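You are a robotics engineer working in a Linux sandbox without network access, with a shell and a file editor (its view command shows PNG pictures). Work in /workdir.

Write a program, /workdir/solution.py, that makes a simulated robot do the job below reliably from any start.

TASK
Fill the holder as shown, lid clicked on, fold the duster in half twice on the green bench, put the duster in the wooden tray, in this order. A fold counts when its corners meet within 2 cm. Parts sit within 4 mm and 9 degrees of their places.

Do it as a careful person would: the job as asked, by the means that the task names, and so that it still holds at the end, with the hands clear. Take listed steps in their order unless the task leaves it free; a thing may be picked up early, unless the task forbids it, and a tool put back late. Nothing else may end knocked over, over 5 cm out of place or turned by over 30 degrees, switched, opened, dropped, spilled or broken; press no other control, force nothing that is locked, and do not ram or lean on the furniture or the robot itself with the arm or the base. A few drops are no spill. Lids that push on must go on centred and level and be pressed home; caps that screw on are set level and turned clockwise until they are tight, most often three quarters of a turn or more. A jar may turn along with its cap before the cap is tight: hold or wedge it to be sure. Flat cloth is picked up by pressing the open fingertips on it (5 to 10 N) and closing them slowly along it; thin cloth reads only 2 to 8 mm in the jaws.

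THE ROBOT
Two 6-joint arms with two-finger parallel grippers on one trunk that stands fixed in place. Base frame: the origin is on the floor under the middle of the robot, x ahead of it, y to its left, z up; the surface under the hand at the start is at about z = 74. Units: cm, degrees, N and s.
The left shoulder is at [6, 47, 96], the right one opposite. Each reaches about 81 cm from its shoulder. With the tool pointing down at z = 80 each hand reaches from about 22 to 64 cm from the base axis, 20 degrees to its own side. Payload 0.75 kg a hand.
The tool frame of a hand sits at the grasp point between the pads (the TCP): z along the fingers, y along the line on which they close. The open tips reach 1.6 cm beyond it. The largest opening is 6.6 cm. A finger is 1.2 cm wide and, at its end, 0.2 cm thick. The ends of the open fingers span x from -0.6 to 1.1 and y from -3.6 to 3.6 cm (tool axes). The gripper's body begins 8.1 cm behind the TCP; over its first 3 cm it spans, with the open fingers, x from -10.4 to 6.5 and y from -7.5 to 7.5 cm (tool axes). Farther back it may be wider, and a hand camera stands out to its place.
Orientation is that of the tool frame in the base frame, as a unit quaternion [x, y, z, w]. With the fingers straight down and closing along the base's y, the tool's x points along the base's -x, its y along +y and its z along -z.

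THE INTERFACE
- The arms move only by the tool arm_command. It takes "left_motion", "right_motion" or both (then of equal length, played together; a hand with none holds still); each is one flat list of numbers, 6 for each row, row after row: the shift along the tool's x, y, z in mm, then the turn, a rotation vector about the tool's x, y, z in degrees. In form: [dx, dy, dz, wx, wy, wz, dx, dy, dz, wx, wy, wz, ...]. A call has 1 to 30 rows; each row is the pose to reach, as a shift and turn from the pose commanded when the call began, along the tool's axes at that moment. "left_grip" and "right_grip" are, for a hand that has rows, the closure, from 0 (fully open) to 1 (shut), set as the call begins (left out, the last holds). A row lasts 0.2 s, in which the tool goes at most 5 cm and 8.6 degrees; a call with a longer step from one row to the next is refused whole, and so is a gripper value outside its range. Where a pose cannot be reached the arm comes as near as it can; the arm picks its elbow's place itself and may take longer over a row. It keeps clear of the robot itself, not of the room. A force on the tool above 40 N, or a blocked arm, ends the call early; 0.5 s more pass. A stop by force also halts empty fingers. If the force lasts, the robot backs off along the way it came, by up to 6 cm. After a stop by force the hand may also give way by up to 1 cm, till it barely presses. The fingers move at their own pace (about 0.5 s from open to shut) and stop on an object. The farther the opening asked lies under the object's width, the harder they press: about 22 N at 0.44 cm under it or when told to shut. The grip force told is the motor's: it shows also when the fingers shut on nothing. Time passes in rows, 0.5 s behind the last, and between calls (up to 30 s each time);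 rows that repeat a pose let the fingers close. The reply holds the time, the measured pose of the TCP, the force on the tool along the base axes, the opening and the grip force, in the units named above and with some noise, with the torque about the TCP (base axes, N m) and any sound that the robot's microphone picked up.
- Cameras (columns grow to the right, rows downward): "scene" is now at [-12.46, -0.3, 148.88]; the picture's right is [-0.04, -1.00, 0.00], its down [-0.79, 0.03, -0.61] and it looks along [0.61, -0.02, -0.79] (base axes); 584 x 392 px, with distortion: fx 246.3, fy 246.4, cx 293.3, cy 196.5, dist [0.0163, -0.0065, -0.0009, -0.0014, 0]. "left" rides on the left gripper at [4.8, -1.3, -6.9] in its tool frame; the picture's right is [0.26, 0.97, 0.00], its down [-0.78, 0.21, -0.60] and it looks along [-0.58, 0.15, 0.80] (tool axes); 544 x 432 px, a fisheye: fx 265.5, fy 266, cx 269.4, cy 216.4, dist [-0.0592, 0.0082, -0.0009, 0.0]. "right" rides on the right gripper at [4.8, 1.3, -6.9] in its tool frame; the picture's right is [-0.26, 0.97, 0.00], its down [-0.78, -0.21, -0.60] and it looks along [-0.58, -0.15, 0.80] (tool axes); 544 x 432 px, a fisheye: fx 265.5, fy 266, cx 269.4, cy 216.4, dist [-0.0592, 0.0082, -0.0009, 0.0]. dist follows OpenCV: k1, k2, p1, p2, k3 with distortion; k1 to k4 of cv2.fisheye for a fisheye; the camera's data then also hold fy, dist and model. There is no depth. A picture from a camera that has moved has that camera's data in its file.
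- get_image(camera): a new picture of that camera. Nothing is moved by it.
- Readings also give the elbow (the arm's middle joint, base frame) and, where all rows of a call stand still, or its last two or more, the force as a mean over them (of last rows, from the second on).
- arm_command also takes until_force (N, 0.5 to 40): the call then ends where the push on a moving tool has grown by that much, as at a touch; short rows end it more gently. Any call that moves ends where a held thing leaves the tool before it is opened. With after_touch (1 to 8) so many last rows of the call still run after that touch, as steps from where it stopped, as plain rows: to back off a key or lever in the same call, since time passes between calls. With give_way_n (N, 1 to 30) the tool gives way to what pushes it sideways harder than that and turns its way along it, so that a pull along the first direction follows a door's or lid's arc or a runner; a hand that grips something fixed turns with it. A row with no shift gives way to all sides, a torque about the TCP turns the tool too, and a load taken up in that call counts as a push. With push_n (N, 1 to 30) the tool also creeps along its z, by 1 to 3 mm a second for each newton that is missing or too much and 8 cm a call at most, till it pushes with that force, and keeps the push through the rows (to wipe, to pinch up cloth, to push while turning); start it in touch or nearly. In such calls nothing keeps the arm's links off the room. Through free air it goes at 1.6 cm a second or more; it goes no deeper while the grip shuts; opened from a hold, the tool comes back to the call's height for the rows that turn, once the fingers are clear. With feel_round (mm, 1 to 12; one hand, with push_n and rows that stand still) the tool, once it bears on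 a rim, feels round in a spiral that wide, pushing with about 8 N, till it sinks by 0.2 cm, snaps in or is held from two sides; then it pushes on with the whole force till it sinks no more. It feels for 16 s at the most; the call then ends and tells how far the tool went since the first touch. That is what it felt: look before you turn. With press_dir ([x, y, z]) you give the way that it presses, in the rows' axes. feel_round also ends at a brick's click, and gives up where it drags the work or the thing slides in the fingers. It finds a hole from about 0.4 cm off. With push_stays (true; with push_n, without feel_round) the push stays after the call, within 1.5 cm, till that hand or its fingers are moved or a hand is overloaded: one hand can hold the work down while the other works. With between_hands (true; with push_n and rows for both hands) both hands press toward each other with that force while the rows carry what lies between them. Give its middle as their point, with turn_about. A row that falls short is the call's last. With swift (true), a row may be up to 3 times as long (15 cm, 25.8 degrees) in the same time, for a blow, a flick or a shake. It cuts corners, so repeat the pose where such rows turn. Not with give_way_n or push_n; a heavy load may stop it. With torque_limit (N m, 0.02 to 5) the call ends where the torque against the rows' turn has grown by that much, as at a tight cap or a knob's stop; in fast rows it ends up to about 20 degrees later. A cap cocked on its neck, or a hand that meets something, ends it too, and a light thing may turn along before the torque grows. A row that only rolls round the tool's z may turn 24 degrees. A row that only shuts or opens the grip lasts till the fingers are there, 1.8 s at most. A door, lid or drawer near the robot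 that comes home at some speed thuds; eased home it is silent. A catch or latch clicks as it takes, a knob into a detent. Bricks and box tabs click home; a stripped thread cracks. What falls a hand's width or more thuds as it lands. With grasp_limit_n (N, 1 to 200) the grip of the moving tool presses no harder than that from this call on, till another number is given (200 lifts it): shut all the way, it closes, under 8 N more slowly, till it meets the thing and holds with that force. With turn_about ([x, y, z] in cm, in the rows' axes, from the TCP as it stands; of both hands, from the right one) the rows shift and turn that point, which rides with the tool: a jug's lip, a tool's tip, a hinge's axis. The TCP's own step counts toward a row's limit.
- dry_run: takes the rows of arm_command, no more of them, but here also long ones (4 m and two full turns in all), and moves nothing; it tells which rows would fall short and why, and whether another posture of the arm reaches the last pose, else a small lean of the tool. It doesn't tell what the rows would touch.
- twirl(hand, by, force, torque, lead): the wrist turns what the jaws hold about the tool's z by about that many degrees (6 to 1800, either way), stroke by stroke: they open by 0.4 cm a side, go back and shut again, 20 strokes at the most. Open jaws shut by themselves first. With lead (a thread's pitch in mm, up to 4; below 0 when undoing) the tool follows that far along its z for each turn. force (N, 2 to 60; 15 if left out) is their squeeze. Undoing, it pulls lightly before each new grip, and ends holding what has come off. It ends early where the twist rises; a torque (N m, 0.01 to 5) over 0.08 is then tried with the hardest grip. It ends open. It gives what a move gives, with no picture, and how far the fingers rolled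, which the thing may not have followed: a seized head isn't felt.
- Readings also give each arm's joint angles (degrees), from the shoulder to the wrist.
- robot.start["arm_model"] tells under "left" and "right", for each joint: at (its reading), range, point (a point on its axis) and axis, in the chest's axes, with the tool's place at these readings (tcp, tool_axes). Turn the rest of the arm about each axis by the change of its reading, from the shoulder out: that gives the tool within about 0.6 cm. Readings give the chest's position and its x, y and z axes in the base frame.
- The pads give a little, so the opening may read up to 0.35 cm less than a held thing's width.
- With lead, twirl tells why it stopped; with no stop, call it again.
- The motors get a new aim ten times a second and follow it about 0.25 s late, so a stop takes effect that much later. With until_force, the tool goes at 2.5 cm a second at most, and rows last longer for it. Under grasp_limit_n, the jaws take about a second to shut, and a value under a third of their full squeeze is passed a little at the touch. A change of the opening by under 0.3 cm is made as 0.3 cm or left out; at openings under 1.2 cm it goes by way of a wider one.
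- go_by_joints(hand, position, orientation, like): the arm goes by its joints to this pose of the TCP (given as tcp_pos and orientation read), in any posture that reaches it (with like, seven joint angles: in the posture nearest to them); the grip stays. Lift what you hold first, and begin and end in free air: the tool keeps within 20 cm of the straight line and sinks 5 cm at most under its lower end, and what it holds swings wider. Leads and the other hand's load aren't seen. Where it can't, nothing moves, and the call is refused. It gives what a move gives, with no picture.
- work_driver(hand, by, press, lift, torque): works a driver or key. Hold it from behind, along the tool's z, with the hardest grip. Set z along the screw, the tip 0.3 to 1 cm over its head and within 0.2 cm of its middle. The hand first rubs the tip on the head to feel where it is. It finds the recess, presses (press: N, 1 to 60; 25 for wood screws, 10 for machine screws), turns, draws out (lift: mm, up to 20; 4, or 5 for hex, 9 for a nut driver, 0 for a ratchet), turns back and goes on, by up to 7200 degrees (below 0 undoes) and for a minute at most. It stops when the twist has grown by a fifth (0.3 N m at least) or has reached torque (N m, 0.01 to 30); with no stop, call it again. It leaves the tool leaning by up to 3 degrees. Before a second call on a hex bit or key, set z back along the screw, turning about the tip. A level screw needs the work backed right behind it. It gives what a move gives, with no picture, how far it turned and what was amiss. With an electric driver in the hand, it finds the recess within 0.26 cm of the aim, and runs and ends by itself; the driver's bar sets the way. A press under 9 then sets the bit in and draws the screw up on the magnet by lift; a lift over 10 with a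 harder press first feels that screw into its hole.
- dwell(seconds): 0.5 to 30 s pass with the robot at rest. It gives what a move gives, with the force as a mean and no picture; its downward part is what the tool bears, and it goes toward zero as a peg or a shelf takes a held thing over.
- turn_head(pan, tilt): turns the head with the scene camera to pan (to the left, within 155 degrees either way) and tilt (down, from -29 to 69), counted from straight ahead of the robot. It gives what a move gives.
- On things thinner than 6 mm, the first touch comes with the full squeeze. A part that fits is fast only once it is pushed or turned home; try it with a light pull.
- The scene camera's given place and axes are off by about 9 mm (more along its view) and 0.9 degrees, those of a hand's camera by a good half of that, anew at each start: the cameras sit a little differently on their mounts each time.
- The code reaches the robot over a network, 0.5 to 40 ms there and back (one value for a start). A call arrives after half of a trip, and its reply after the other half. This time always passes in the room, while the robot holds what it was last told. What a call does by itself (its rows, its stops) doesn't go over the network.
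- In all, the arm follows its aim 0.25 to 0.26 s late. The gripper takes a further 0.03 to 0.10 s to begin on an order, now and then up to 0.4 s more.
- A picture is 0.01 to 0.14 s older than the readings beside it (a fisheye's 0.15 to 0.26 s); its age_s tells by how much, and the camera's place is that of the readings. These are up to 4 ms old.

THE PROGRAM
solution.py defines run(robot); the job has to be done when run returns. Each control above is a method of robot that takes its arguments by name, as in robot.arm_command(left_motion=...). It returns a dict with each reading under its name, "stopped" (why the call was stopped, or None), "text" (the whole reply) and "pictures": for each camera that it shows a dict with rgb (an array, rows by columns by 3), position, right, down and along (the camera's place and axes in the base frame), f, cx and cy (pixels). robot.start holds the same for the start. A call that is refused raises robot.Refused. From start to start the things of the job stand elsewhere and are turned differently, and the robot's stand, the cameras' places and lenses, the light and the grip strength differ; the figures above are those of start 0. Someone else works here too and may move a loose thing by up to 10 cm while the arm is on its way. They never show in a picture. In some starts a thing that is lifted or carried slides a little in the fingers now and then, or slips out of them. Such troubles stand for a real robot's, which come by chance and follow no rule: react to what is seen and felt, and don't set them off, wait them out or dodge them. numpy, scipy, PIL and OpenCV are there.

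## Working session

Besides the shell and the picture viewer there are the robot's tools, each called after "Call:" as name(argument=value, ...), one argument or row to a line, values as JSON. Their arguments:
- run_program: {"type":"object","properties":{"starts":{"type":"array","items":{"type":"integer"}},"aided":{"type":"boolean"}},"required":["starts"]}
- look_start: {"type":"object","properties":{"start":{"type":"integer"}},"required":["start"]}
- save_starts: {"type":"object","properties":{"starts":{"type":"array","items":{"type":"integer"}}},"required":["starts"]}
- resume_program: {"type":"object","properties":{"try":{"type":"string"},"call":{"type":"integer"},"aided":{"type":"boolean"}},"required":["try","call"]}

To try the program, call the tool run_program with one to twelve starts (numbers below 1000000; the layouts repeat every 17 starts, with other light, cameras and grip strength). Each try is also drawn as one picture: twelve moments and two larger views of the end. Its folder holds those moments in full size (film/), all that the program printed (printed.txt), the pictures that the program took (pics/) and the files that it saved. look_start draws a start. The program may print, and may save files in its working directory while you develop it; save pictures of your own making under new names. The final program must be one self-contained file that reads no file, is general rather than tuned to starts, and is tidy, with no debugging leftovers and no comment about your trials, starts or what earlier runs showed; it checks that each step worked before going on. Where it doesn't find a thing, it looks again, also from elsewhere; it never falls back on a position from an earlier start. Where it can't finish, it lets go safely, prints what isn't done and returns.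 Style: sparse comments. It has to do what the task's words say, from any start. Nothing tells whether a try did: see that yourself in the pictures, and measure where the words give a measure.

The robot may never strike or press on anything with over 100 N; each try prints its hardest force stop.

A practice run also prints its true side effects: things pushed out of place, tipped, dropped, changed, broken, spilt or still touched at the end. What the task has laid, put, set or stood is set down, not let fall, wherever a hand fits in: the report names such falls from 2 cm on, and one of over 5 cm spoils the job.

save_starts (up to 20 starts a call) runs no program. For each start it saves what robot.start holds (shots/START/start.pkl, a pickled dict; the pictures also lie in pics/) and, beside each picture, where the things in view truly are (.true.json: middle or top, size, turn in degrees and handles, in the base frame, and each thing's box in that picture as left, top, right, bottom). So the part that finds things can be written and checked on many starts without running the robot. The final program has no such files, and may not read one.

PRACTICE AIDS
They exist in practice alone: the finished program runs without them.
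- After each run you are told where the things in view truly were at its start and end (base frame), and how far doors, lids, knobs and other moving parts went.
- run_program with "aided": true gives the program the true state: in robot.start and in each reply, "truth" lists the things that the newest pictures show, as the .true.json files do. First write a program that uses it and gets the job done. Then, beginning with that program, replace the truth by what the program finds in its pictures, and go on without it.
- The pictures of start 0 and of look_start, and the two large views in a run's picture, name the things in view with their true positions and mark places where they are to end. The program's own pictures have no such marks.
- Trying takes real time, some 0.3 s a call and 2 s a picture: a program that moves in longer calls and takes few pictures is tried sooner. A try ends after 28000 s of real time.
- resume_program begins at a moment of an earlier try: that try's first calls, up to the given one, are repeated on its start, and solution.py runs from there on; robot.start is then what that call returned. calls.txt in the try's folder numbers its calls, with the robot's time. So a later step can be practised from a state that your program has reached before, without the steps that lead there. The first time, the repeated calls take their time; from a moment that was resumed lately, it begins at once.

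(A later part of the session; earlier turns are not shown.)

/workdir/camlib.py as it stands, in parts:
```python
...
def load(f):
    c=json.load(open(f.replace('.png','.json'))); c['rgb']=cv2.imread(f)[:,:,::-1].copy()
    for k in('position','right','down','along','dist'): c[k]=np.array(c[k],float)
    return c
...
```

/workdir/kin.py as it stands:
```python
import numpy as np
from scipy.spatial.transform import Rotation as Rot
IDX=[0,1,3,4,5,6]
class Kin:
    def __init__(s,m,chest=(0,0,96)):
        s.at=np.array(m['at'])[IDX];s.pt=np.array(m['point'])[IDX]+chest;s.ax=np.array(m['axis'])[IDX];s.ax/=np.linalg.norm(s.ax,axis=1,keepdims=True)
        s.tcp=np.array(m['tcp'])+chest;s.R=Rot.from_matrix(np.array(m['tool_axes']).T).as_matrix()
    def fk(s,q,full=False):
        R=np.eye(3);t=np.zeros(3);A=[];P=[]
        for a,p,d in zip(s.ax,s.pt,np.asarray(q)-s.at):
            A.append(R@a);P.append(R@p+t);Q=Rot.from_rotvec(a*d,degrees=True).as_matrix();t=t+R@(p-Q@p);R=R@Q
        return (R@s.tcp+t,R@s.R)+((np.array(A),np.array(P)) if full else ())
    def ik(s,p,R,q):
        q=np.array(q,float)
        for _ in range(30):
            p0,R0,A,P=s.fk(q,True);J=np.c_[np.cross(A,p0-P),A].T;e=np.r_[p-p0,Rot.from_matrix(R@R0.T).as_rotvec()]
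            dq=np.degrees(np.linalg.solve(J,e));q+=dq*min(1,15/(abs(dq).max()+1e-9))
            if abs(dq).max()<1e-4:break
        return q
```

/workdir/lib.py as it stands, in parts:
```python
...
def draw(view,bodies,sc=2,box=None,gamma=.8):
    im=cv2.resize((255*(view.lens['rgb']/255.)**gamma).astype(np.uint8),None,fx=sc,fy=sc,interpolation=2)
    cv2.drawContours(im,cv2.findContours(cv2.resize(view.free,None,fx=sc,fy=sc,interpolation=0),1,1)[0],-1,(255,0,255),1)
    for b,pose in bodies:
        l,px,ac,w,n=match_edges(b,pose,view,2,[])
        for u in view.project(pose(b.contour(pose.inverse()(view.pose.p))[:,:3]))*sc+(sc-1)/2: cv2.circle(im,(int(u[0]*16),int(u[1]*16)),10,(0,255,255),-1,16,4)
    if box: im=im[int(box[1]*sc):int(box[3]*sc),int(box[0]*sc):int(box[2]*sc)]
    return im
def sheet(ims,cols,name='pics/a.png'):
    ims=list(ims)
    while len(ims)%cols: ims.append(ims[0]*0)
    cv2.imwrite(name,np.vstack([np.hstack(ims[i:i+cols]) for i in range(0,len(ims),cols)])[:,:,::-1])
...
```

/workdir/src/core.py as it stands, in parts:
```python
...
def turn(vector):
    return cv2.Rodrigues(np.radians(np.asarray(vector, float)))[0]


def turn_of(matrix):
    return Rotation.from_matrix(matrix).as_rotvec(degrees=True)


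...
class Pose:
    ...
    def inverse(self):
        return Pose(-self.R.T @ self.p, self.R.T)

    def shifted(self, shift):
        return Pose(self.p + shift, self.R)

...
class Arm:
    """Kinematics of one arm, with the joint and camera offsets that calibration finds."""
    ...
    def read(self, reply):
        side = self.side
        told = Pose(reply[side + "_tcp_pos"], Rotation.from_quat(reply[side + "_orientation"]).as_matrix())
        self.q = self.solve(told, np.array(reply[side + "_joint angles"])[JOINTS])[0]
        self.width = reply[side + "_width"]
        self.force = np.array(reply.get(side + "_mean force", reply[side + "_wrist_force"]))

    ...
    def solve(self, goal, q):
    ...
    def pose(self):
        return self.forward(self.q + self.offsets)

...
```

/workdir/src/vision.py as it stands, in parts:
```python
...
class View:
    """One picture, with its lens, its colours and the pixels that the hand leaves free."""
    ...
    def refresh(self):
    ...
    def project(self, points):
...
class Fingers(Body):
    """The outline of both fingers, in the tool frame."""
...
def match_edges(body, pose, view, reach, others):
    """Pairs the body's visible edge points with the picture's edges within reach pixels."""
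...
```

```bash
cd /workdir; cat show.py; cat ba.py | head -120; ls runs/004_start0 runs/004_start0/pics | head -60; cat runs/004_start0/solution.py 2>/dev/null | tail -60
```

```text
import sys,pickle,cv2,numpy as np
# show.py rundir cols scale n1 n2 ...  (call numbers of get_image; ranges a-b; optional camera filter cam=left)
d=sys.argv[1];cols=int(sys.argv[2]);sc=float(sys.argv[3]);L=pickle.load(open(d+'/log.pkl','rb'))['log']
ns=[];cam=None
for a in sys.argv[4:]:
    if a.startswith('cam='): cam=a[4:].split(',')
    elif '-' in a: x,y=a.split('-');ns+=range(int(x),min(int(y),len(L))+1)
    else: ns.append(int(a))
o=[]
for n in ns:
    for c,p in L[n-1][2].get('pictures',{}).items():
        if cam and c not in cam: continue
        im=p['rgb'][:,:,::-1]
        if c=='scene': im=cv2.resize(im[80:296,130:402],None,fx=2,fy=2,interpolation=2)
        im=cv2.resize(im,None,fx=sc,fy=sc,interpolation=3 if sc<1 else 2);cv2.putText(im,f'{n} {c}',(3,14),0,.5,(255,255,0),1);o.append(im)
while len(o)%cols:o.append(o[0]*0)
cv2.imwrite('pics/a.png',np.vstack([np.hstack(o[i:i+cols]) for i in range(0,len(o),cols)]))
import sys,pickle
from camlib import *
from scipy.spatial.transform import Rotation as Rot
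from scipy.optimize import least_squares
from scipy.sparse import lil_matrix
d=sys.argv[1]; L=pickle.load(open(d+'/log.pkl','rb'))
C=[p for c,i,p in L['pics'] if c=='left'][:32]
st=np.array([cv2.cvtColor(c['rgb'],cv2.COLOR_RGB2GRAY) for c in C])
mask=(np.percentile(st,80,axis=0)>85).astype(np.uint8); mask=cv2.erode(mask,np.ones((9,9)))
sift=cv2.SIFT_create(contrastThreshold=0.008,edgeThreshold=8,enable_precise_upscale=True)
F=[]
for c,g in zip(C,st):
    k,de=sift.detectAndCompute(g,mask); uv=np.array([x.pt for x in k]); F.append((uv,de,rays_cam(c,uv)))
par={}
def find(a):
    while par.setdefault(a,a)!=a: a=par[a]
    return a
bf=cv2.BFMatcher()
for i in range(len(C)):
  for j in range(i):
    m=[a for a,b in bf.knnMatch(F[i][1],F[j][1],k=2) if a.distance<.75*b.distance]
    if len(m)<15: continue
    a=np.array([x.queryIdx for x in m]);b=np.array([x.trainIdx for x in m])
    ra,rb=F[i][2][a],F[j][2][b]
    t=C[j]['position']-C[i]['position']; t/=np.linalg.norm(t)
    wa,wb=ra@Rc(C[i]).T,rb@Rc(C[j]).T
    ok=(np.abs(np.cross(wa,wb)@t)<.1)&(ra[:,2]>.35)&(rb[:,2]>.35)
    if ok.sum()<15: continue
    a,b,ra,rb=a[ok],b[ok],ra[ok],rb[ok]
    E,inl=cv2.findEssentialMat(ra[:,:2]/ra[:,2:],rb[:,:2]/rb[:,2:],np.eye(3),cv2.RANSAC,.999,.004)
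    if E is None or inl.sum()<14: continue
    for x,y in zip(a[inl[:,0]>0],b[inl[:,0]>0]): par[find((i,x))]=find((j,y))
tr={}
for k in list(par): tr.setdefault(find(k),[]).append(k)
obs=[];X=[]
for t in tr.values():
    seen={}
    for i,x in t: seen.setdefault(i,[]).append(x)
    t=[(i,x[0]) for i,x in seen.items() if len(x)==1]
    if len(t)<3: continue
    A=np.zeros((3,3));b=np.zeros(3)
    for i,x in t:
        r=Rc(C[i])@F[i][2][x];M=np.eye(3)-np.outer(r,r);A+=M;b+=M@C[i]['position']
    if np.linalg.eigvalsh(A)[0]<.01: continue
    p=np.linalg.solve(A,b)
    if np.linalg.norm(p-[45,30,74])>90: continue
    if max(np.linalg.norm(proj(C[i],p)-F[i][0][x]) for i,x in t)>25: continue
    for i,x in t: obs.append((i,len(X),*F[i][2][x],*F[i][0][x]))
    X.append(p)
obs=np.array(obs);X=np.array(X);ci=obs[:,0].astype(int);pi=obs[:,1].astype(int);n=len(C)
print(len(X),len(obs),np.bincount(ci,minlength=n))
R=np.array([Rc(c) for c in C]);P=np.array([c['position'] for c in C]);R0=R.copy();P0=P.copy()
from scipy.sparse import coo_matrix,identity
from scipy.sparse.linalg import spsolve
def skew(v):
    z=np.zeros(len(v));return np.array([[z,-v[:,2],v[:,1]],[v[:,2],z,-v[:,0]],[-v[:,1],v[:,0],z]]).transpose(2,0,1)
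for it in range(25):
    v=X[pi]-P[ci];dd=np.linalg.norm(v,axis=1);u=v/dd[:,None];w=np.einsum('nij,nj->ni',R[ci],obs[:,2:5])
    r=(u-w)*265;e=np.linalg.norm(r,axis=1);sc=max(.5,8*.7**it);wt=1/np.sqrt(1+(e/sc)**2)
    Ju=(np.eye(3)-u[:,:,None]*u[:,None])/dd[:,None,None]*265
    J=np.concatenate([skew(w)*265,-Ju,Ju],2)*wt[:,None,None]
    cols=np.concatenate([ci[:,None]*6+np.arange(6),6*n+pi[:,None]*3+np.arange(3)],1)
    J=coo_matrix((J.ravel(),(np.repeat(np.arange(3*len(obs)),9),np.repeat(cols[:,None],3,1).ravel())),shape=(3*len(obs),6*n+3*len(X))).tocsr()
    pw=np.r_[np.tile([3,3,3,.3,.3,.3],n),np.full(3*len(X),1e-3)]
    pr=np.r_[np.c_[Rot.from_matrix(R@R0.transpose(0,2,1)).as_rotvec(),P-P0].ravel(),np.zeros(3*len(X))]
    from scipy.sparse import diags
    dx=spsolve((J.T@J+diags(pw**2)).tocsc(),-(J.T@(r*wt[:,None]).ravel()+pw**2*pr))
    dc=dx[:6*n].reshape(n,6);R=Rot.from_rotvec(dc[:,:3]).as_matrix()@R;P=P+dc[:,3:];X=X+dx[6*n:].reshape(-1,3)
print('median err',np.median(e),(e<1).mean())
good=np.bincount(pi,e>1.2,len(X))==0
pickle.dump(dict(C=C,R=R,P=P,X=X[good],mask=mask),open(d+'/ba.pkl','wb'))
runs/004_start0:
ba.pkl
ba2.pkl
calls.txt
film
film.png
log.pkl
mos.png
pics
printed.txt
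solution.py

runs/004_start0/pics:
000_left.json
000_left.png
000_right.json
000_right.png
000_scene.json
000_scene.png
003_left.json
003_left.png
006_left.json
006_left.png
008_left.json
008_left.png
010_left.json
010_left.png
013_left.json
013_left.png
015_left.json
015_left.png
017_left.json
017_left.png
020_left.json
020_left.png
022_left.json
022_left.png
024_left.json
024_left.png
027_left.json
027_left.png
029_left.json
029_left.png
031_left.json
031_left.png
034_left.json
034_left.png
036_left.json
036_left.png
038_left.json
038_left.png
040_left.json
040_left.png
043_left.json
043_left.png
045_left.json
045_left.png
047_left.json
047_left.png
050_left.json
import numpy as np, cv2, time, os, sys, pickle
from scipy.spatial.transform import Rotation as Rot
R0=np.diag([-1.,1,-1])
def ori(yaw=0,pitch=0,roll=0): return Rot.from_euler('ZYX',[yaw,-pitch,roll],degrees=True).as_matrix()@R0
def run(robot):
    s=robot.start; log=[]; pics=[]
    cmd={h:[np.array(s[h+'_tcp_pos']),Rot.from_quat(s[h+'_orientation']).as_matrix()] for h in('left','right')}
    def move(h,p,R,hold=2,**kw):
        p0,Ra=cmd[h]
        d=Ra.T@(np.array(p)-p0)*10; w=Rot.from_matrix(Ra.T@R).as_rotvec(degrees=True)
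        n=int(max(1,np.ceil(np.linalg.norm(d)/30),np.ceil(np.linalg.norm(w)/7)))
        rows=[np.r_[d,w]*(i+1)/n for i in range(n)]+[np.r_[d,w]]*hold
        r=robot.arm_command(**{h+'_motion':[float(x) for x in np.concatenate(rows[:30])]},**kw)
        cmd[h]=[np.array(p,float),R]
        if r['stopped']: print(p,r['stopped'])
        log.append((h,np.array(p,float),R,{k:v for k,v in r.items() if k not in('pictures',)}))
        return r
    def pic(c):
        r=robot.get_image(camera=c); pics.append((c,len(log)-1,r['pictures'][c]))
    T={t['name']:t for t in s['truth']}
    hx,hy=s['left_tcp_pos'][0],s['left_tcp_pos'][1]
    P=np.array([T[n]['centre'] for n in T if n in('polish tin','red lid','lemon oil bottle','round wax brush','pale filler stick','dark filler stick')])
    cx,cy=P[:,0].mean(),P[:,1].mean()
    move('right',[30,-25,102],ori())
    rng=np.random.default_rng(1)
    for x,y,z,yaw,pt in [(0,0,100,0,-20),(8,0,100,0,-20),(8,10,98,0,-10),(8,-10,98,0,-10),(0,-10,94,0,0),(0,0,92,0,0),(0,10,92,0,0),(-8,10,92,0,0),(-8,0,92,0,0),(-8,-10,92,0,0),
         (6,-10,90,0,0),(6,0,90,0,0),(6,10,90,0,0),(13,10,90,0,0),(13,0,90,0,0),(13,-8,90,0,0),(17,-6,90,0,0),(17,2,90,0,0),
         (14,0,90,40,0),(13,0,90,85,0),(13,8,90,85,0),(2,0,90,85,0),(2,0,90,-40,0),(2,0,90,-85,0),(13,0,90,-85,0),(13,-8,90,-85,0),
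         (13,0,90,0,-25),(13,-8,90,0,-25),(5,0,90,0,25),(-8,0,89,0,25),(-8,8,89,0,25),(-8,-8,89,0,25)]:
        move('left',[cx+x,cy+y,z],ori(yaw,pt)); pic('left')
    for g in (0.2,0.4,0.6,0.8,1.0,0.0):
        move('left',[cx,cy,95],ori(),hold=4,left_grip=g); pic('left')
    p=np.array([cx+5,cy,90.])
    for i in range(50):
        move('left',p+rng.normal(size=3)*[.3,1.0][i%2],ori(),hold=1+i%2)
    for yaw in (0,90,-45):
        move('left',[36,15,100],ori(yaw))
        move('right',[36,-8,103],ori(90,50)); pic('right'); pic('scene')
    move('left',[36,15,100],ori(90),left_grip=0.75); pic('right'); pic('scene')
    pickle.dump(dict(start=s,log=log,pics=pics),open('log.pkl','wb'))
```

View /workdir/start0/pics/000_scene.png

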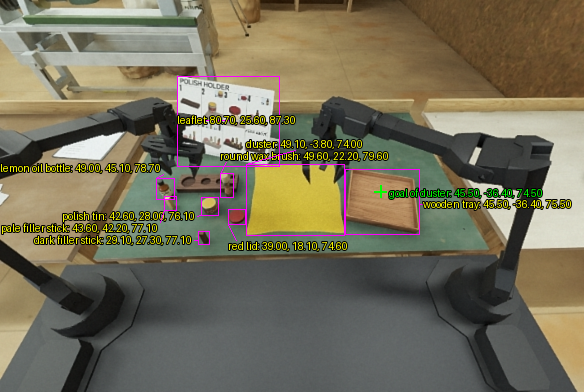

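View /workdir/start0/pics/000_left.png

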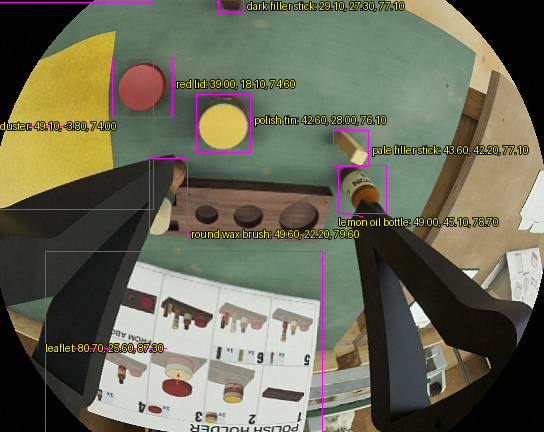

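```bash
cd /workdir; cat > t2.py <<'E'
from lib import *
L=pickle.load(open('runs/004_start9/log.pkl','rb'))
C=[(i,p) for c,i,p in L['pics'] if c=='left']
ims=[]
arm=Arm(L['start'],'left')
for i,p in C[32:38]:
    arm.read(L['log'][i][3]); v=View(p,arm);F=Fingers(v.width)
    if not ims: pass
    arm.eye=Pose(arm.mount.p+[-0.39,.25,.65],arm.mount.R);v.refresh()
    print(v.width)
    ims.append(draw(v,[(F,v.tool)],1.15,gamma=.5))
sheet(ims,3)
E
python t2.py; cat anchor.py | head -50; cat errfit.py | head -60
```

```text
5.3
4.0
2.6
1.3
0.0
6.6
import sys,pickle
from camlib import *
from scipy.spatial.transform import Rotation as Rot
from scipy.optimize import least_squares
np.set_printoptions(precision=2,suppress=True,linewidth=200)
d=sys.argv[1]; B=pickle.load(open(d+'/ba.pkl','rb')); L=pickle.load(open(d+'/log.pkl','rb'))
T={t['name']:t for t in L['start']['truth']}
X,R,P,C=B['X'],B['R'],B['P'],B['C']
cams=[withpose(c,r,p) for c,r,p in zip(C,R,P)]
ims=[cv2.GaussianBlur(cv2.cvtColor(c['rgb'],cv2.COLOR_RGB2LAB).astype(np.float32)*[.6,1.5,1.5],(0,0),.6).astype(np.float32) for c in C]
def circ(c,r,n=40):
    a=np.arange(n)*2*np.pi/n;return np.array(c)+r*np.c_[np.cos(a),np.sin(a),0*a],np.c_[-np.sin(a),np.cos(a),0*a]
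def seg(a,b,n):
    a,b=np.array(a,float),np.array(b,float);return a+(np.arange(n)[:,None]+.5)/n*(b-a),np.tile((b-a)/np.linalg.norm(b-a),(n,1))
def rect(x,y,a,b,z,na,nb):
    k=[[x-a,y-b,z],[x+a,y-b,z],[x+a,y+b,z],[x-a,y+b,z]];return [seg(k[i],k[(i+1)%4],[na,nb][i%2]) for i in range(4)]
h0=(55,31,0)
x0=np.r_[np.zeros(7),h0,  2.4,4,11.5, 7.6,2.7,.8,1.9,-4.6,1.5,-9.4,2.1,.9, 2.5,2.8,76.4]
def model(x):
    hx,hy,ha,H,a,b,y1,r1,y2,r2,y3,r3,y4,x4,s4,rt,rl,_=x[7:]
    S=rect(0,0,a,b,H,12,30)+[circ([0,y1,H],r1),circ([0,y2,H],r2,30),circ([0,y3,H],r3,24)]+rect(x4,y4,s4,s4,H,4,4)+rect(-x4,y4,s4,s4,H,4,4)
    Q=Rot.from_euler('z',ha,degrees=True).as_matrix();S=[(p@Q.T+[hx,hy,74],t@Q.T) for p,t in S]
    S+=[circ(np.r_[T['polish tin']['centre'][:2],78.2],rt),circ(np.r_[T['red lid']['centre'][:2],75.1],rl)]
    for n in('pale filler stick','dark filler stick'):
        Q=Rot.from_euler('z',T[n]['yaw'],degrees=True).as_matrix()
        S+=[(p@Q.T+np.r_[T[n]['centre'][:2],74],t@Q.T) for p,t in rect(0,0,.78,.78,6.15,5,5)]
    S+=[circ(np.r_[T['round wax brush']['centre'][:2],85.1],1.3,20),circ(np.r_[T['lemon oil bottle']['centre'][:2],83.3],.97,20)]
    bb=T['green bench']['top'];S+=[seg([bb[0]-40,15,74],[bb[0]-40,bb[1]+64,74],30),seg([bb[0]-40,bb[1]+64,74],[75,bb[1]+64,74],30)]
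    p=np.vstack([s[0] for s in S]);t=np.vstack([s[1] for s in S]);Q=Rot.from_rotvec(x[:3],degrees=True).as_matrix();o=np.array([45,30,76])
    return (p-o)@Q.T*(1+x[6]/100)+o+x[3:6],t@Q.T
def search(c,im,p,t,L):
    u=proj(c,p);tt=proj(c,p+t*.02)-u;tt/=np.linalg.norm(tt,axis=1,keepdims=True);n=np.c_[-tt[:,1],tt[:,0]]
    s=np.arange(-L-1,L+1.01,.5);pr=0
    for k in(-1.5,0,1.5):
        g=(u[:,None]+n[:,None]*s[:,None]+k*tt[:,None]).astype(np.float32);pr=pr+cv2.remap(im,g[...,0],g[...,1],1)/3
    ok=cv2.remap(B['mask'],g[...,0],g[...,1],0).min(1)>0
    G=np.linalg.norm(pr[:,2:]-pr[:,:-2],axis=2);s=s[1:-1];i=np.clip((G*np.exp(-.5*(s/L/.8)**2)).argmax(1),1,len(s)-2);r=np.arange(len(p))
    a,b,cc=G[r,i-1],G[r,i],G[r,i+1];ok&=(b>=a)&(b>=cc)&(b>4)&(np.linalg.norm(p-c['position'],axis=1)<42)
    return u+n*(s[i]+.25*(a-cc)/(a-2*b+cc-1e-6))[:,None],n,ok
x=x0.copy();x[:7]={'0':[-3.31,-0.03,3.56,-0.12,-1.16,0.79,1.6],'9':[3.73,-0.45,-2.38,-0.46,0.61,-0.18,0.78],'14':[1.85,0.2,-0.9,-0.21,0.6,-0.06,0.58]}[d.split('start')[1]]
for it,Lx in enumerate([6,6,5,4,3,3,2,2]):
    p,t=model(x);M=[search(c,im,p,t,Lx) for c,im in zip(cams,ims)]
    def res(x):
        p=model(x)[0];return np.concatenate([((proj(c,p[ok])-q[ok])*n[ok]).sum(1) for c,(q,n,ok) in zip(cams,M)])
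    w=np.r_[np.full(10,.01),np.full(len(x)-10,400 if it<4 else 3.)]
    for _ in range(6):
        r=res(x);J=np.array([(res(x+e*1e-3)-r)/1e-3 for e in np.eye(len(x))]).T;W=1/(1+(r/(Lx*.2))**2)
        x=x-np.linalg.solve(J.T@(J*W[:,None])+np.diag(w**2),J.T@(W*r)+w**2*(x-x0))
print(np.median(abs(r)),len(r),x)
Q=Rot.from_rotvec(x[:3],degrees=True).as_matrix();o=np.array([45,30,76])
import pickle
from camlib import *
from kin import *
from scipy.optimize import least_squares
np.set_printoptions(precision=2,suppress=True,linewidth=200)
for s in(0,9,14):
    d=f'runs/004_start{s}';B=pickle.load(open(d+'/ba2.pkl','rb'));L=pickle.load(open(d+'/log.pkl','rb'));K=Kin(L['start']['arm_model']['left'])
    Q=np.array([np.array(j[3]['left_joint angles'])[IDX] for j in B['J']])
    print('fk err',np.abs([K.fk(q)[0]-j[3]['left_tcp_pos'] for q,j in zip(Q,B['J'])]).max(0))
    E=[(K.fk(q)[1].T@Rc(c),K.fk(q)[1].T@(c['position']-K.fk(q)[0])) for q,c in zip(Q,B['C'])]
    Re=Rot.from_matrix([e[0] for e in E]).mean().as_matrix();pe=np.mean([e[1] for e in E],0);print(pe,Re.round(4).tolist())
    sg=np.tanh(np.diff(np.r_[Q[:1],Q],axis=0)/1.)
    def res(x,mode):
        o=[]
        for q,c,R,P,g in zip(Q,B['C'],B['R'],B['P'],sg):
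            p0,R0,A,Pt=K.fk(q,True);tau=np.cross(A,Pt[4]*.5+p0*.5-Pt)[:,2]/30;tau[[0,5]]=0
            p,Rt=K.fk(q+x[:6]+(mode>0)*x[12:18]*tau+(mode>1)*x[18:24]*g)
            e=(R0.T@Rc(c),R0.T@(c['position']-p0))
            Rcam=Rt@Rot.from_rotvec(x[6:9],degrees=True).as_matrix()@e[0];pc=p+Rt@(e[1]+x[9:12])
            dR=R@Rcam.T
            o.append(np.r_[Rot.from_matrix(dR).as_rotvec(degrees=True),(P+dR@(p-pc)-p)*5])
        return np.array(o)
    for mode in(0,1,2):
        r=least_squares(lambda x:np.r_[res(x,mode).ravel(),x*.03],np.zeros(24),loss='soft_l1',f_scale=.3);o=res(r.x,mode)
        print(s,mode,'off',r.x[:6],'eye',r.x[6:12],'sag',r.x[12:18],'play',r.x[18:],'\n    med',np.median(abs(o),0)*[1,1,1,2,2,2],'90%',np.percentile(abs(o),90,axis=0)*[1,1,1,2,2,2])
```

View /workdir/pics/a.png

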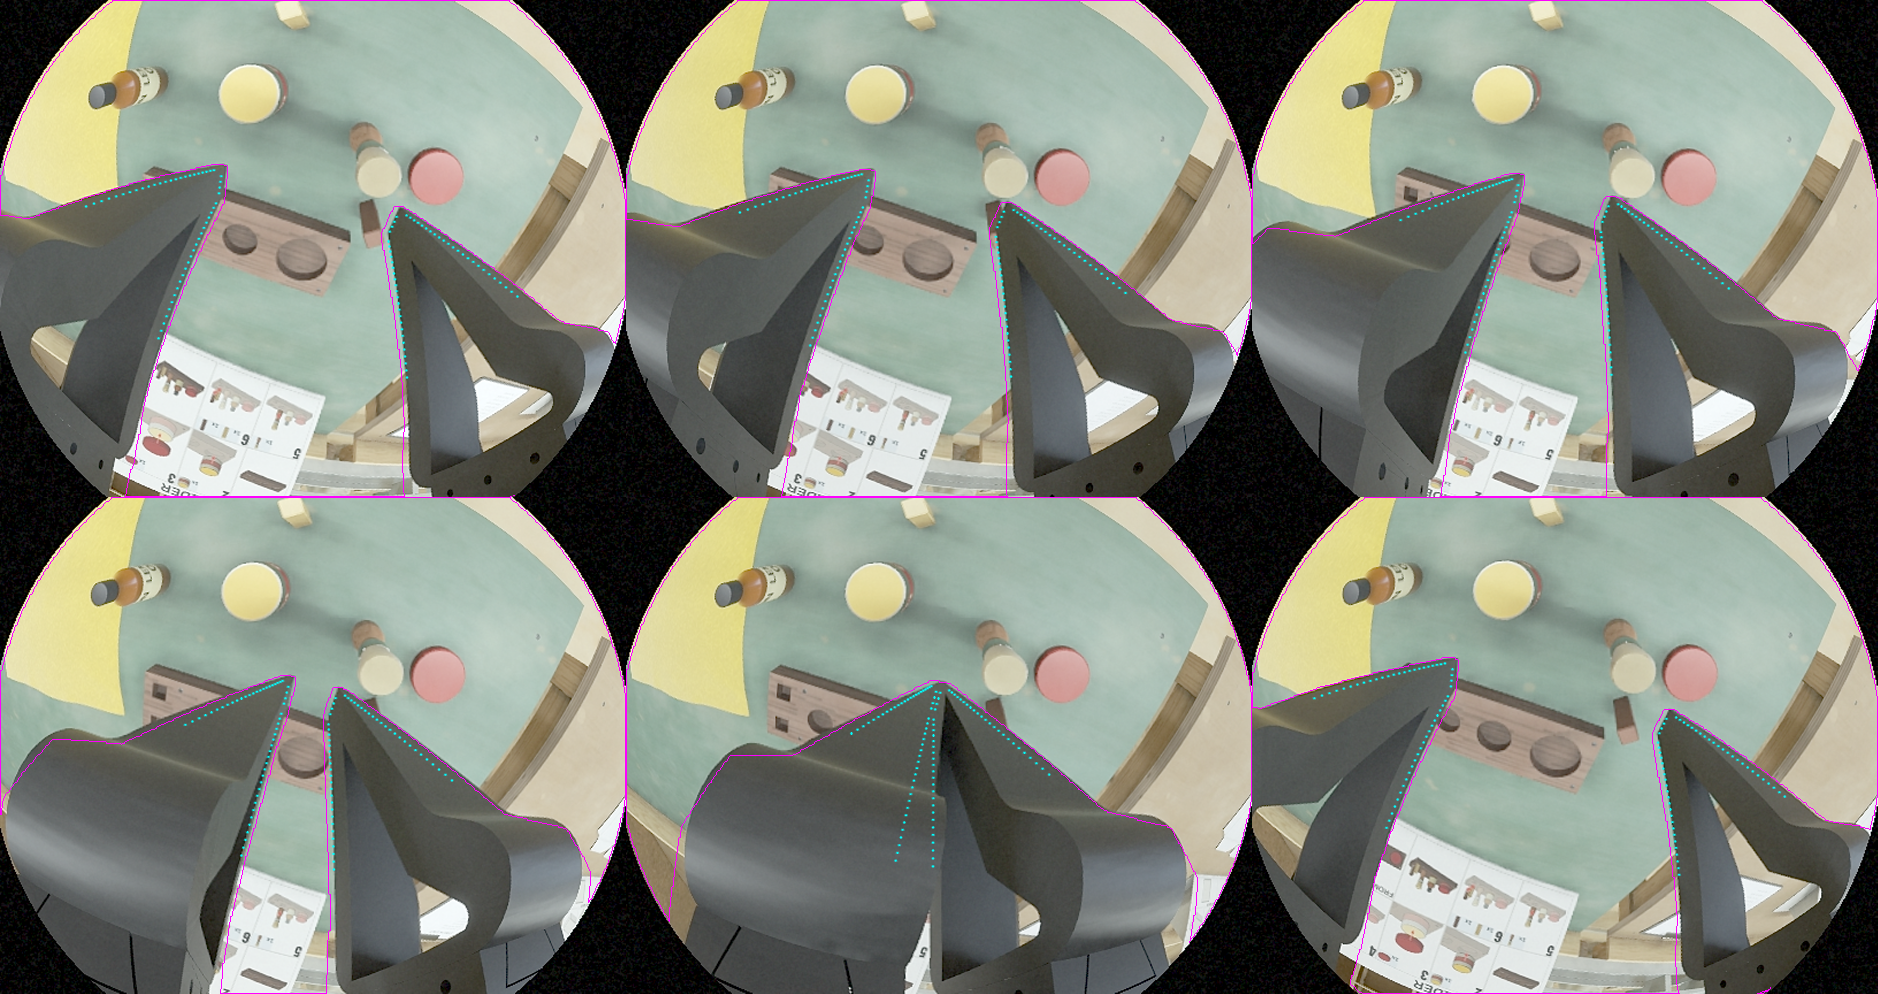

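```bash
cd /workdir; cat > t3.py <<'E'
from lib import *
import lib
G=[]  # groups: (arm, views)
for s in range(17):
    st=pickle.load(open(f'shots/{s}/start.pkl','rb'))
    for side in('left','right'):
        arm=Arm(st,side);vs=[View(st['pictures'][side],arm)]
        if side=='left' and s in(0,9,14):
            L=pickle.load(open(f'runs/004_start{s}/log.pkl','rb'))
            C=[(i,p) for c,i,p in L['pics'] if c=='left']
            for i,p in C[32:35]+[C[5],C[12],C[20]]:
                arm.read(L['log'][i][3]); vs.append(View(p,arm))
        G.append((s,side,arm,vs))
P0=np.array([[*a,*b] for a,b,_ in FINGER_LINES],float)
INW=[c for _,_,c in FINGER_LINES]
def setlines(P): FINGER_LINES[:]=[(tuple(p[:3]),tuple(p[3:]),c) for p,c in zip(P,INW)]
def pts(P,w):
    o=[]
    for side in(-1,1):
        for k,p in enumerate(P):
            n=int(5*np.linalg.norm(P0[k,3:]-P0[k,:3]))
            a,b=(np.array([x,side*(y+w/2),z]) for x,y,z in(p[:3],p[3:]))
            o.append(a+np.outer((np.arange(n)+1)/(n+1),b-a))
    return np.vstack(o)
class FF(Fingers):
    def __init__(s,P,w):
        setlines(P0);super().__init__(w);s.edges[:,:3]=pts(P,w)
def eye(arm,d): return Pose(arm.mount.p+d[:3],turn(d[3:])@arm.mount.R)
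P=P0.copy();P[1,3:]=(1.9,1.85,-2.8);D=np.zeros((len(G),6))
for g,(s,side,arm,vs) in enumerate(G):
    v=vs[0];F=FF(P,v.width);best=None
    for dz in(-.8,0,.8):
        for dx in (-.5,0,.5):
            f=Fit(F,[v],v.tool.shifted(v.tool.R@[dx,0,dz]),[.5,.5,.6,.4,.4,.4],(25,15,8,4,2,2),pivot=arm.mount.p)
            if best is None or f.support>best.support: best=f
    e=best.pose.inverse()@v.pose;D[g]=np.r_[e.p-arm.mount.p,turn_of(e.R@arm.mount.R.T)]
free=[(0,0),(0,1),(0,3),(0,4),(1,0),(1,1),(1,3),(1,4),(2,1),(2,4),(2,2),(2,5)]
for it,reach in enumerate([8,6,5,4,3,3,2,2,2]):
    M=[]
    for g,(s,side,arm,vs) in enumerate(G):
        for v in vs:
            v.pose=eye(arm,D[g]);F=FF(P,v.width)
            l,px,ac,w,n=match_edges(F,Pose(),v,reach,[])
            idx=np.linalg.norm(l[:,None]-F.edges[None,:,:3],axis=2).argmin(1)
            M.append((g,v,idx,px,ac,w))
    def res(m,P,d):
        g,v,idx,px,ac,w=m;v.pose=eye(G[g][2],d);return ((v.project(pts(P,v.width)[idx])-px)*ac).sum(1)
    for _ in range(3):
        n=len(free)+D.size;H=np.zeros((n,n));b=np.zeros(n);R=[]
        for m in M:
            g=m[0];r=res(m,P,D[g]);J=[];R.append(r)
            for ij in free:
                Q=P.copy();Q[ij]+=1e-3;J.append((res(m,Q,D[g])-r)/1e-3)
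            for e in np.eye(6): J.append((res(m,P,D[g]+1e-3*e)-r)/1e-3)
            J=np.array(J).T;W=m[5]/(1+(r/max(.5,reach/4))**2)/1.;c=np.r_[np.arange(len(free)),len(free)+6*g+np.arange(6)]
            H[np.ix_(c,c)]+=J.T@(J*W[:,None]);b[c]+=J.T@(W*r)
        pw=np.r_[[1/.3**2]*10,[1/.002**2]*2,np.tile(1/np.array([.4,.4,.5,.5,.5,.5])**2,len(G))]
        x=-np.linalg.solve(H+np.diag(pw),b+pw*np.r_[[P[ij]-P0[ij] for ij in free],D.ravel()])
        for k,ij in enumerate(free):P[ij]+=x[k]
        D+=x[len(free):].reshape(-1,6)
    R=np.concatenate(R);print(it,np.median(abs(R)),(abs(R)<1).mean())
np.set_printoptions(precision=3)
print(P)
for (s,side,_,_),d in zip(G,D): print(s,side,d)
print(D[::2].mean(0),D[1::2].mean(0),D.std(0))
ims=[]
for g in (18,30,10):
  for v in G[g][3][:3 if g==18 else 1]:
    v.pose=eye(G[g][2],D[g]);ims.append(draw(v,[(FF(P,v.width),Pose())],2,gamma=.5,box=(40,100,500,330)))
sheet(ims[:1]+ims[2:],2)
E
time python t3.py
```

```text
0 0.09484008098864449 0.981089258698941
1 0.0875903332073043 0.9869417108251325
2 0.08257053923959012 0.9899583175445245
3 0.08240949563864439 0.9916540212443096
4 0.08230869033730245 0.9927893738140418
5 0.08049085257721103 0.9929791271347248
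6 0.08087920565625115 0.9952489547700494
7 0.08056872972656628 0.9954398631958958
8 0.08089674506415145 0.9954398631958958
[[-0.189 -0.01   1.66  -1.8    0.432 -2.8  ]
 [ 0.773  0.226  1.66   1.681  2.111 -2.8  ]
 [-0.15  -0.009  1.66   0.8   -0.004  1.66 ]]
0 left [-0.192 -0.015  0.958 -0.608  0.198 -0.133]
0 right [-0.181 -0.084  0.773  0.179 -0.015 -0.377]
1 left [ 0.43   0.091  0.62  -0.209  0.494 -0.042]
1 right [-0.691 -0.123  0.589 -0.082 -0.063 -0.046]
2 left [ 0.379  0.107  0.285  0.045 -0.068 -0.463]
2 right [-0.031  0.186  0.404 -0.259  0.179  0.249]
3 left [-0.569  0.764  0.652  0.049  0.302 -0.243]
3 right [-0.125  0.013  0.132 -0.152  0.312  0.243]
4 left [ 0.301  0.331 -0.298 -0.092  0.037  0.171]
4 right [ 0.005  0.264 -0.768 -0.159  0.127 -0.043]
5 left [ 1.27   0.053 -0.555 -0.039  0.277 -0.132]
5 right [-0.235 -0.234  0.876  0.146 -0.221  0.003]
6 left [-0.257  0.353  0.311 -0.061 -0.051  0.066]
6 right [ 0.065  0.302 -0.359  0.042  0.067 -0.059]
7 left [-0.583  0.239 -0.409 -0.154  0.275 -0.462]
7 right [-0.283 -0.688  0.268 -0.347  0.187  0.493]
8 left [ 0.051 -0.21  -0.266 -0.219  0.079  0.185]
8 right [ 0.293  0.    -0.409 -0.213 -0.314  0.512]
9 left [-0.432  0.188  0.593 -0.044 -0.715 -0.003]
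9 right [ 0.007 -0.519 -0.132 -0.023 -0.219 -0.168]
10 left [ 0.78  -0.083 -0.554  0.227  0.078 -0.381]
10 right [-0.358 -0.271 -0.01   0.088 -0.279  0.39 ]
11 left [-0.052  0.359 -0.307 -0.401 -0.087  0.093]
11 right [ 0.279  0.12  -0.47  -0.015 -0.274 -0.074]
12 left [ 0.333  0.515 -0.075 -0.849 -0.367  0.492]
12 right [ 0.056  0.018 -0.237  0.018 -0.208 -0.087]
13 left [ 0.078  0.054 -0.403  0.081  0.132 -0.248]
13 right [ 0.148  0.075 -0.245  0.203  0.044 -0.208]
14 left [-0.471 -0.007  0.31  -0.876 -0.13  -0.218]
14 right [-0.327 -0.218  0.471  0.174  0.031 -0.537]
15 left [ 0.124 -0.785 -1.227  0.175  0.015  0.373]
15 right [-0.692  0.197  0.557 -0.325  0.14  -0.418]
16 left [ 0.99   0.199 -0.633 -0.037  0.369 -0.505]
16 right [ 0.483  0.286 -0.873  0.398 -0.228 -0.419]
[ 0.128  0.127 -0.059 -0.177  0.049 -0.085] [-0.093 -0.04   0.033 -0.019 -0.043 -0.032] [0.445 0.309 0.541 0.277 0.244 0.298]
real	0m22.408s
user	0m21.246s
sys	0m1.195s
```

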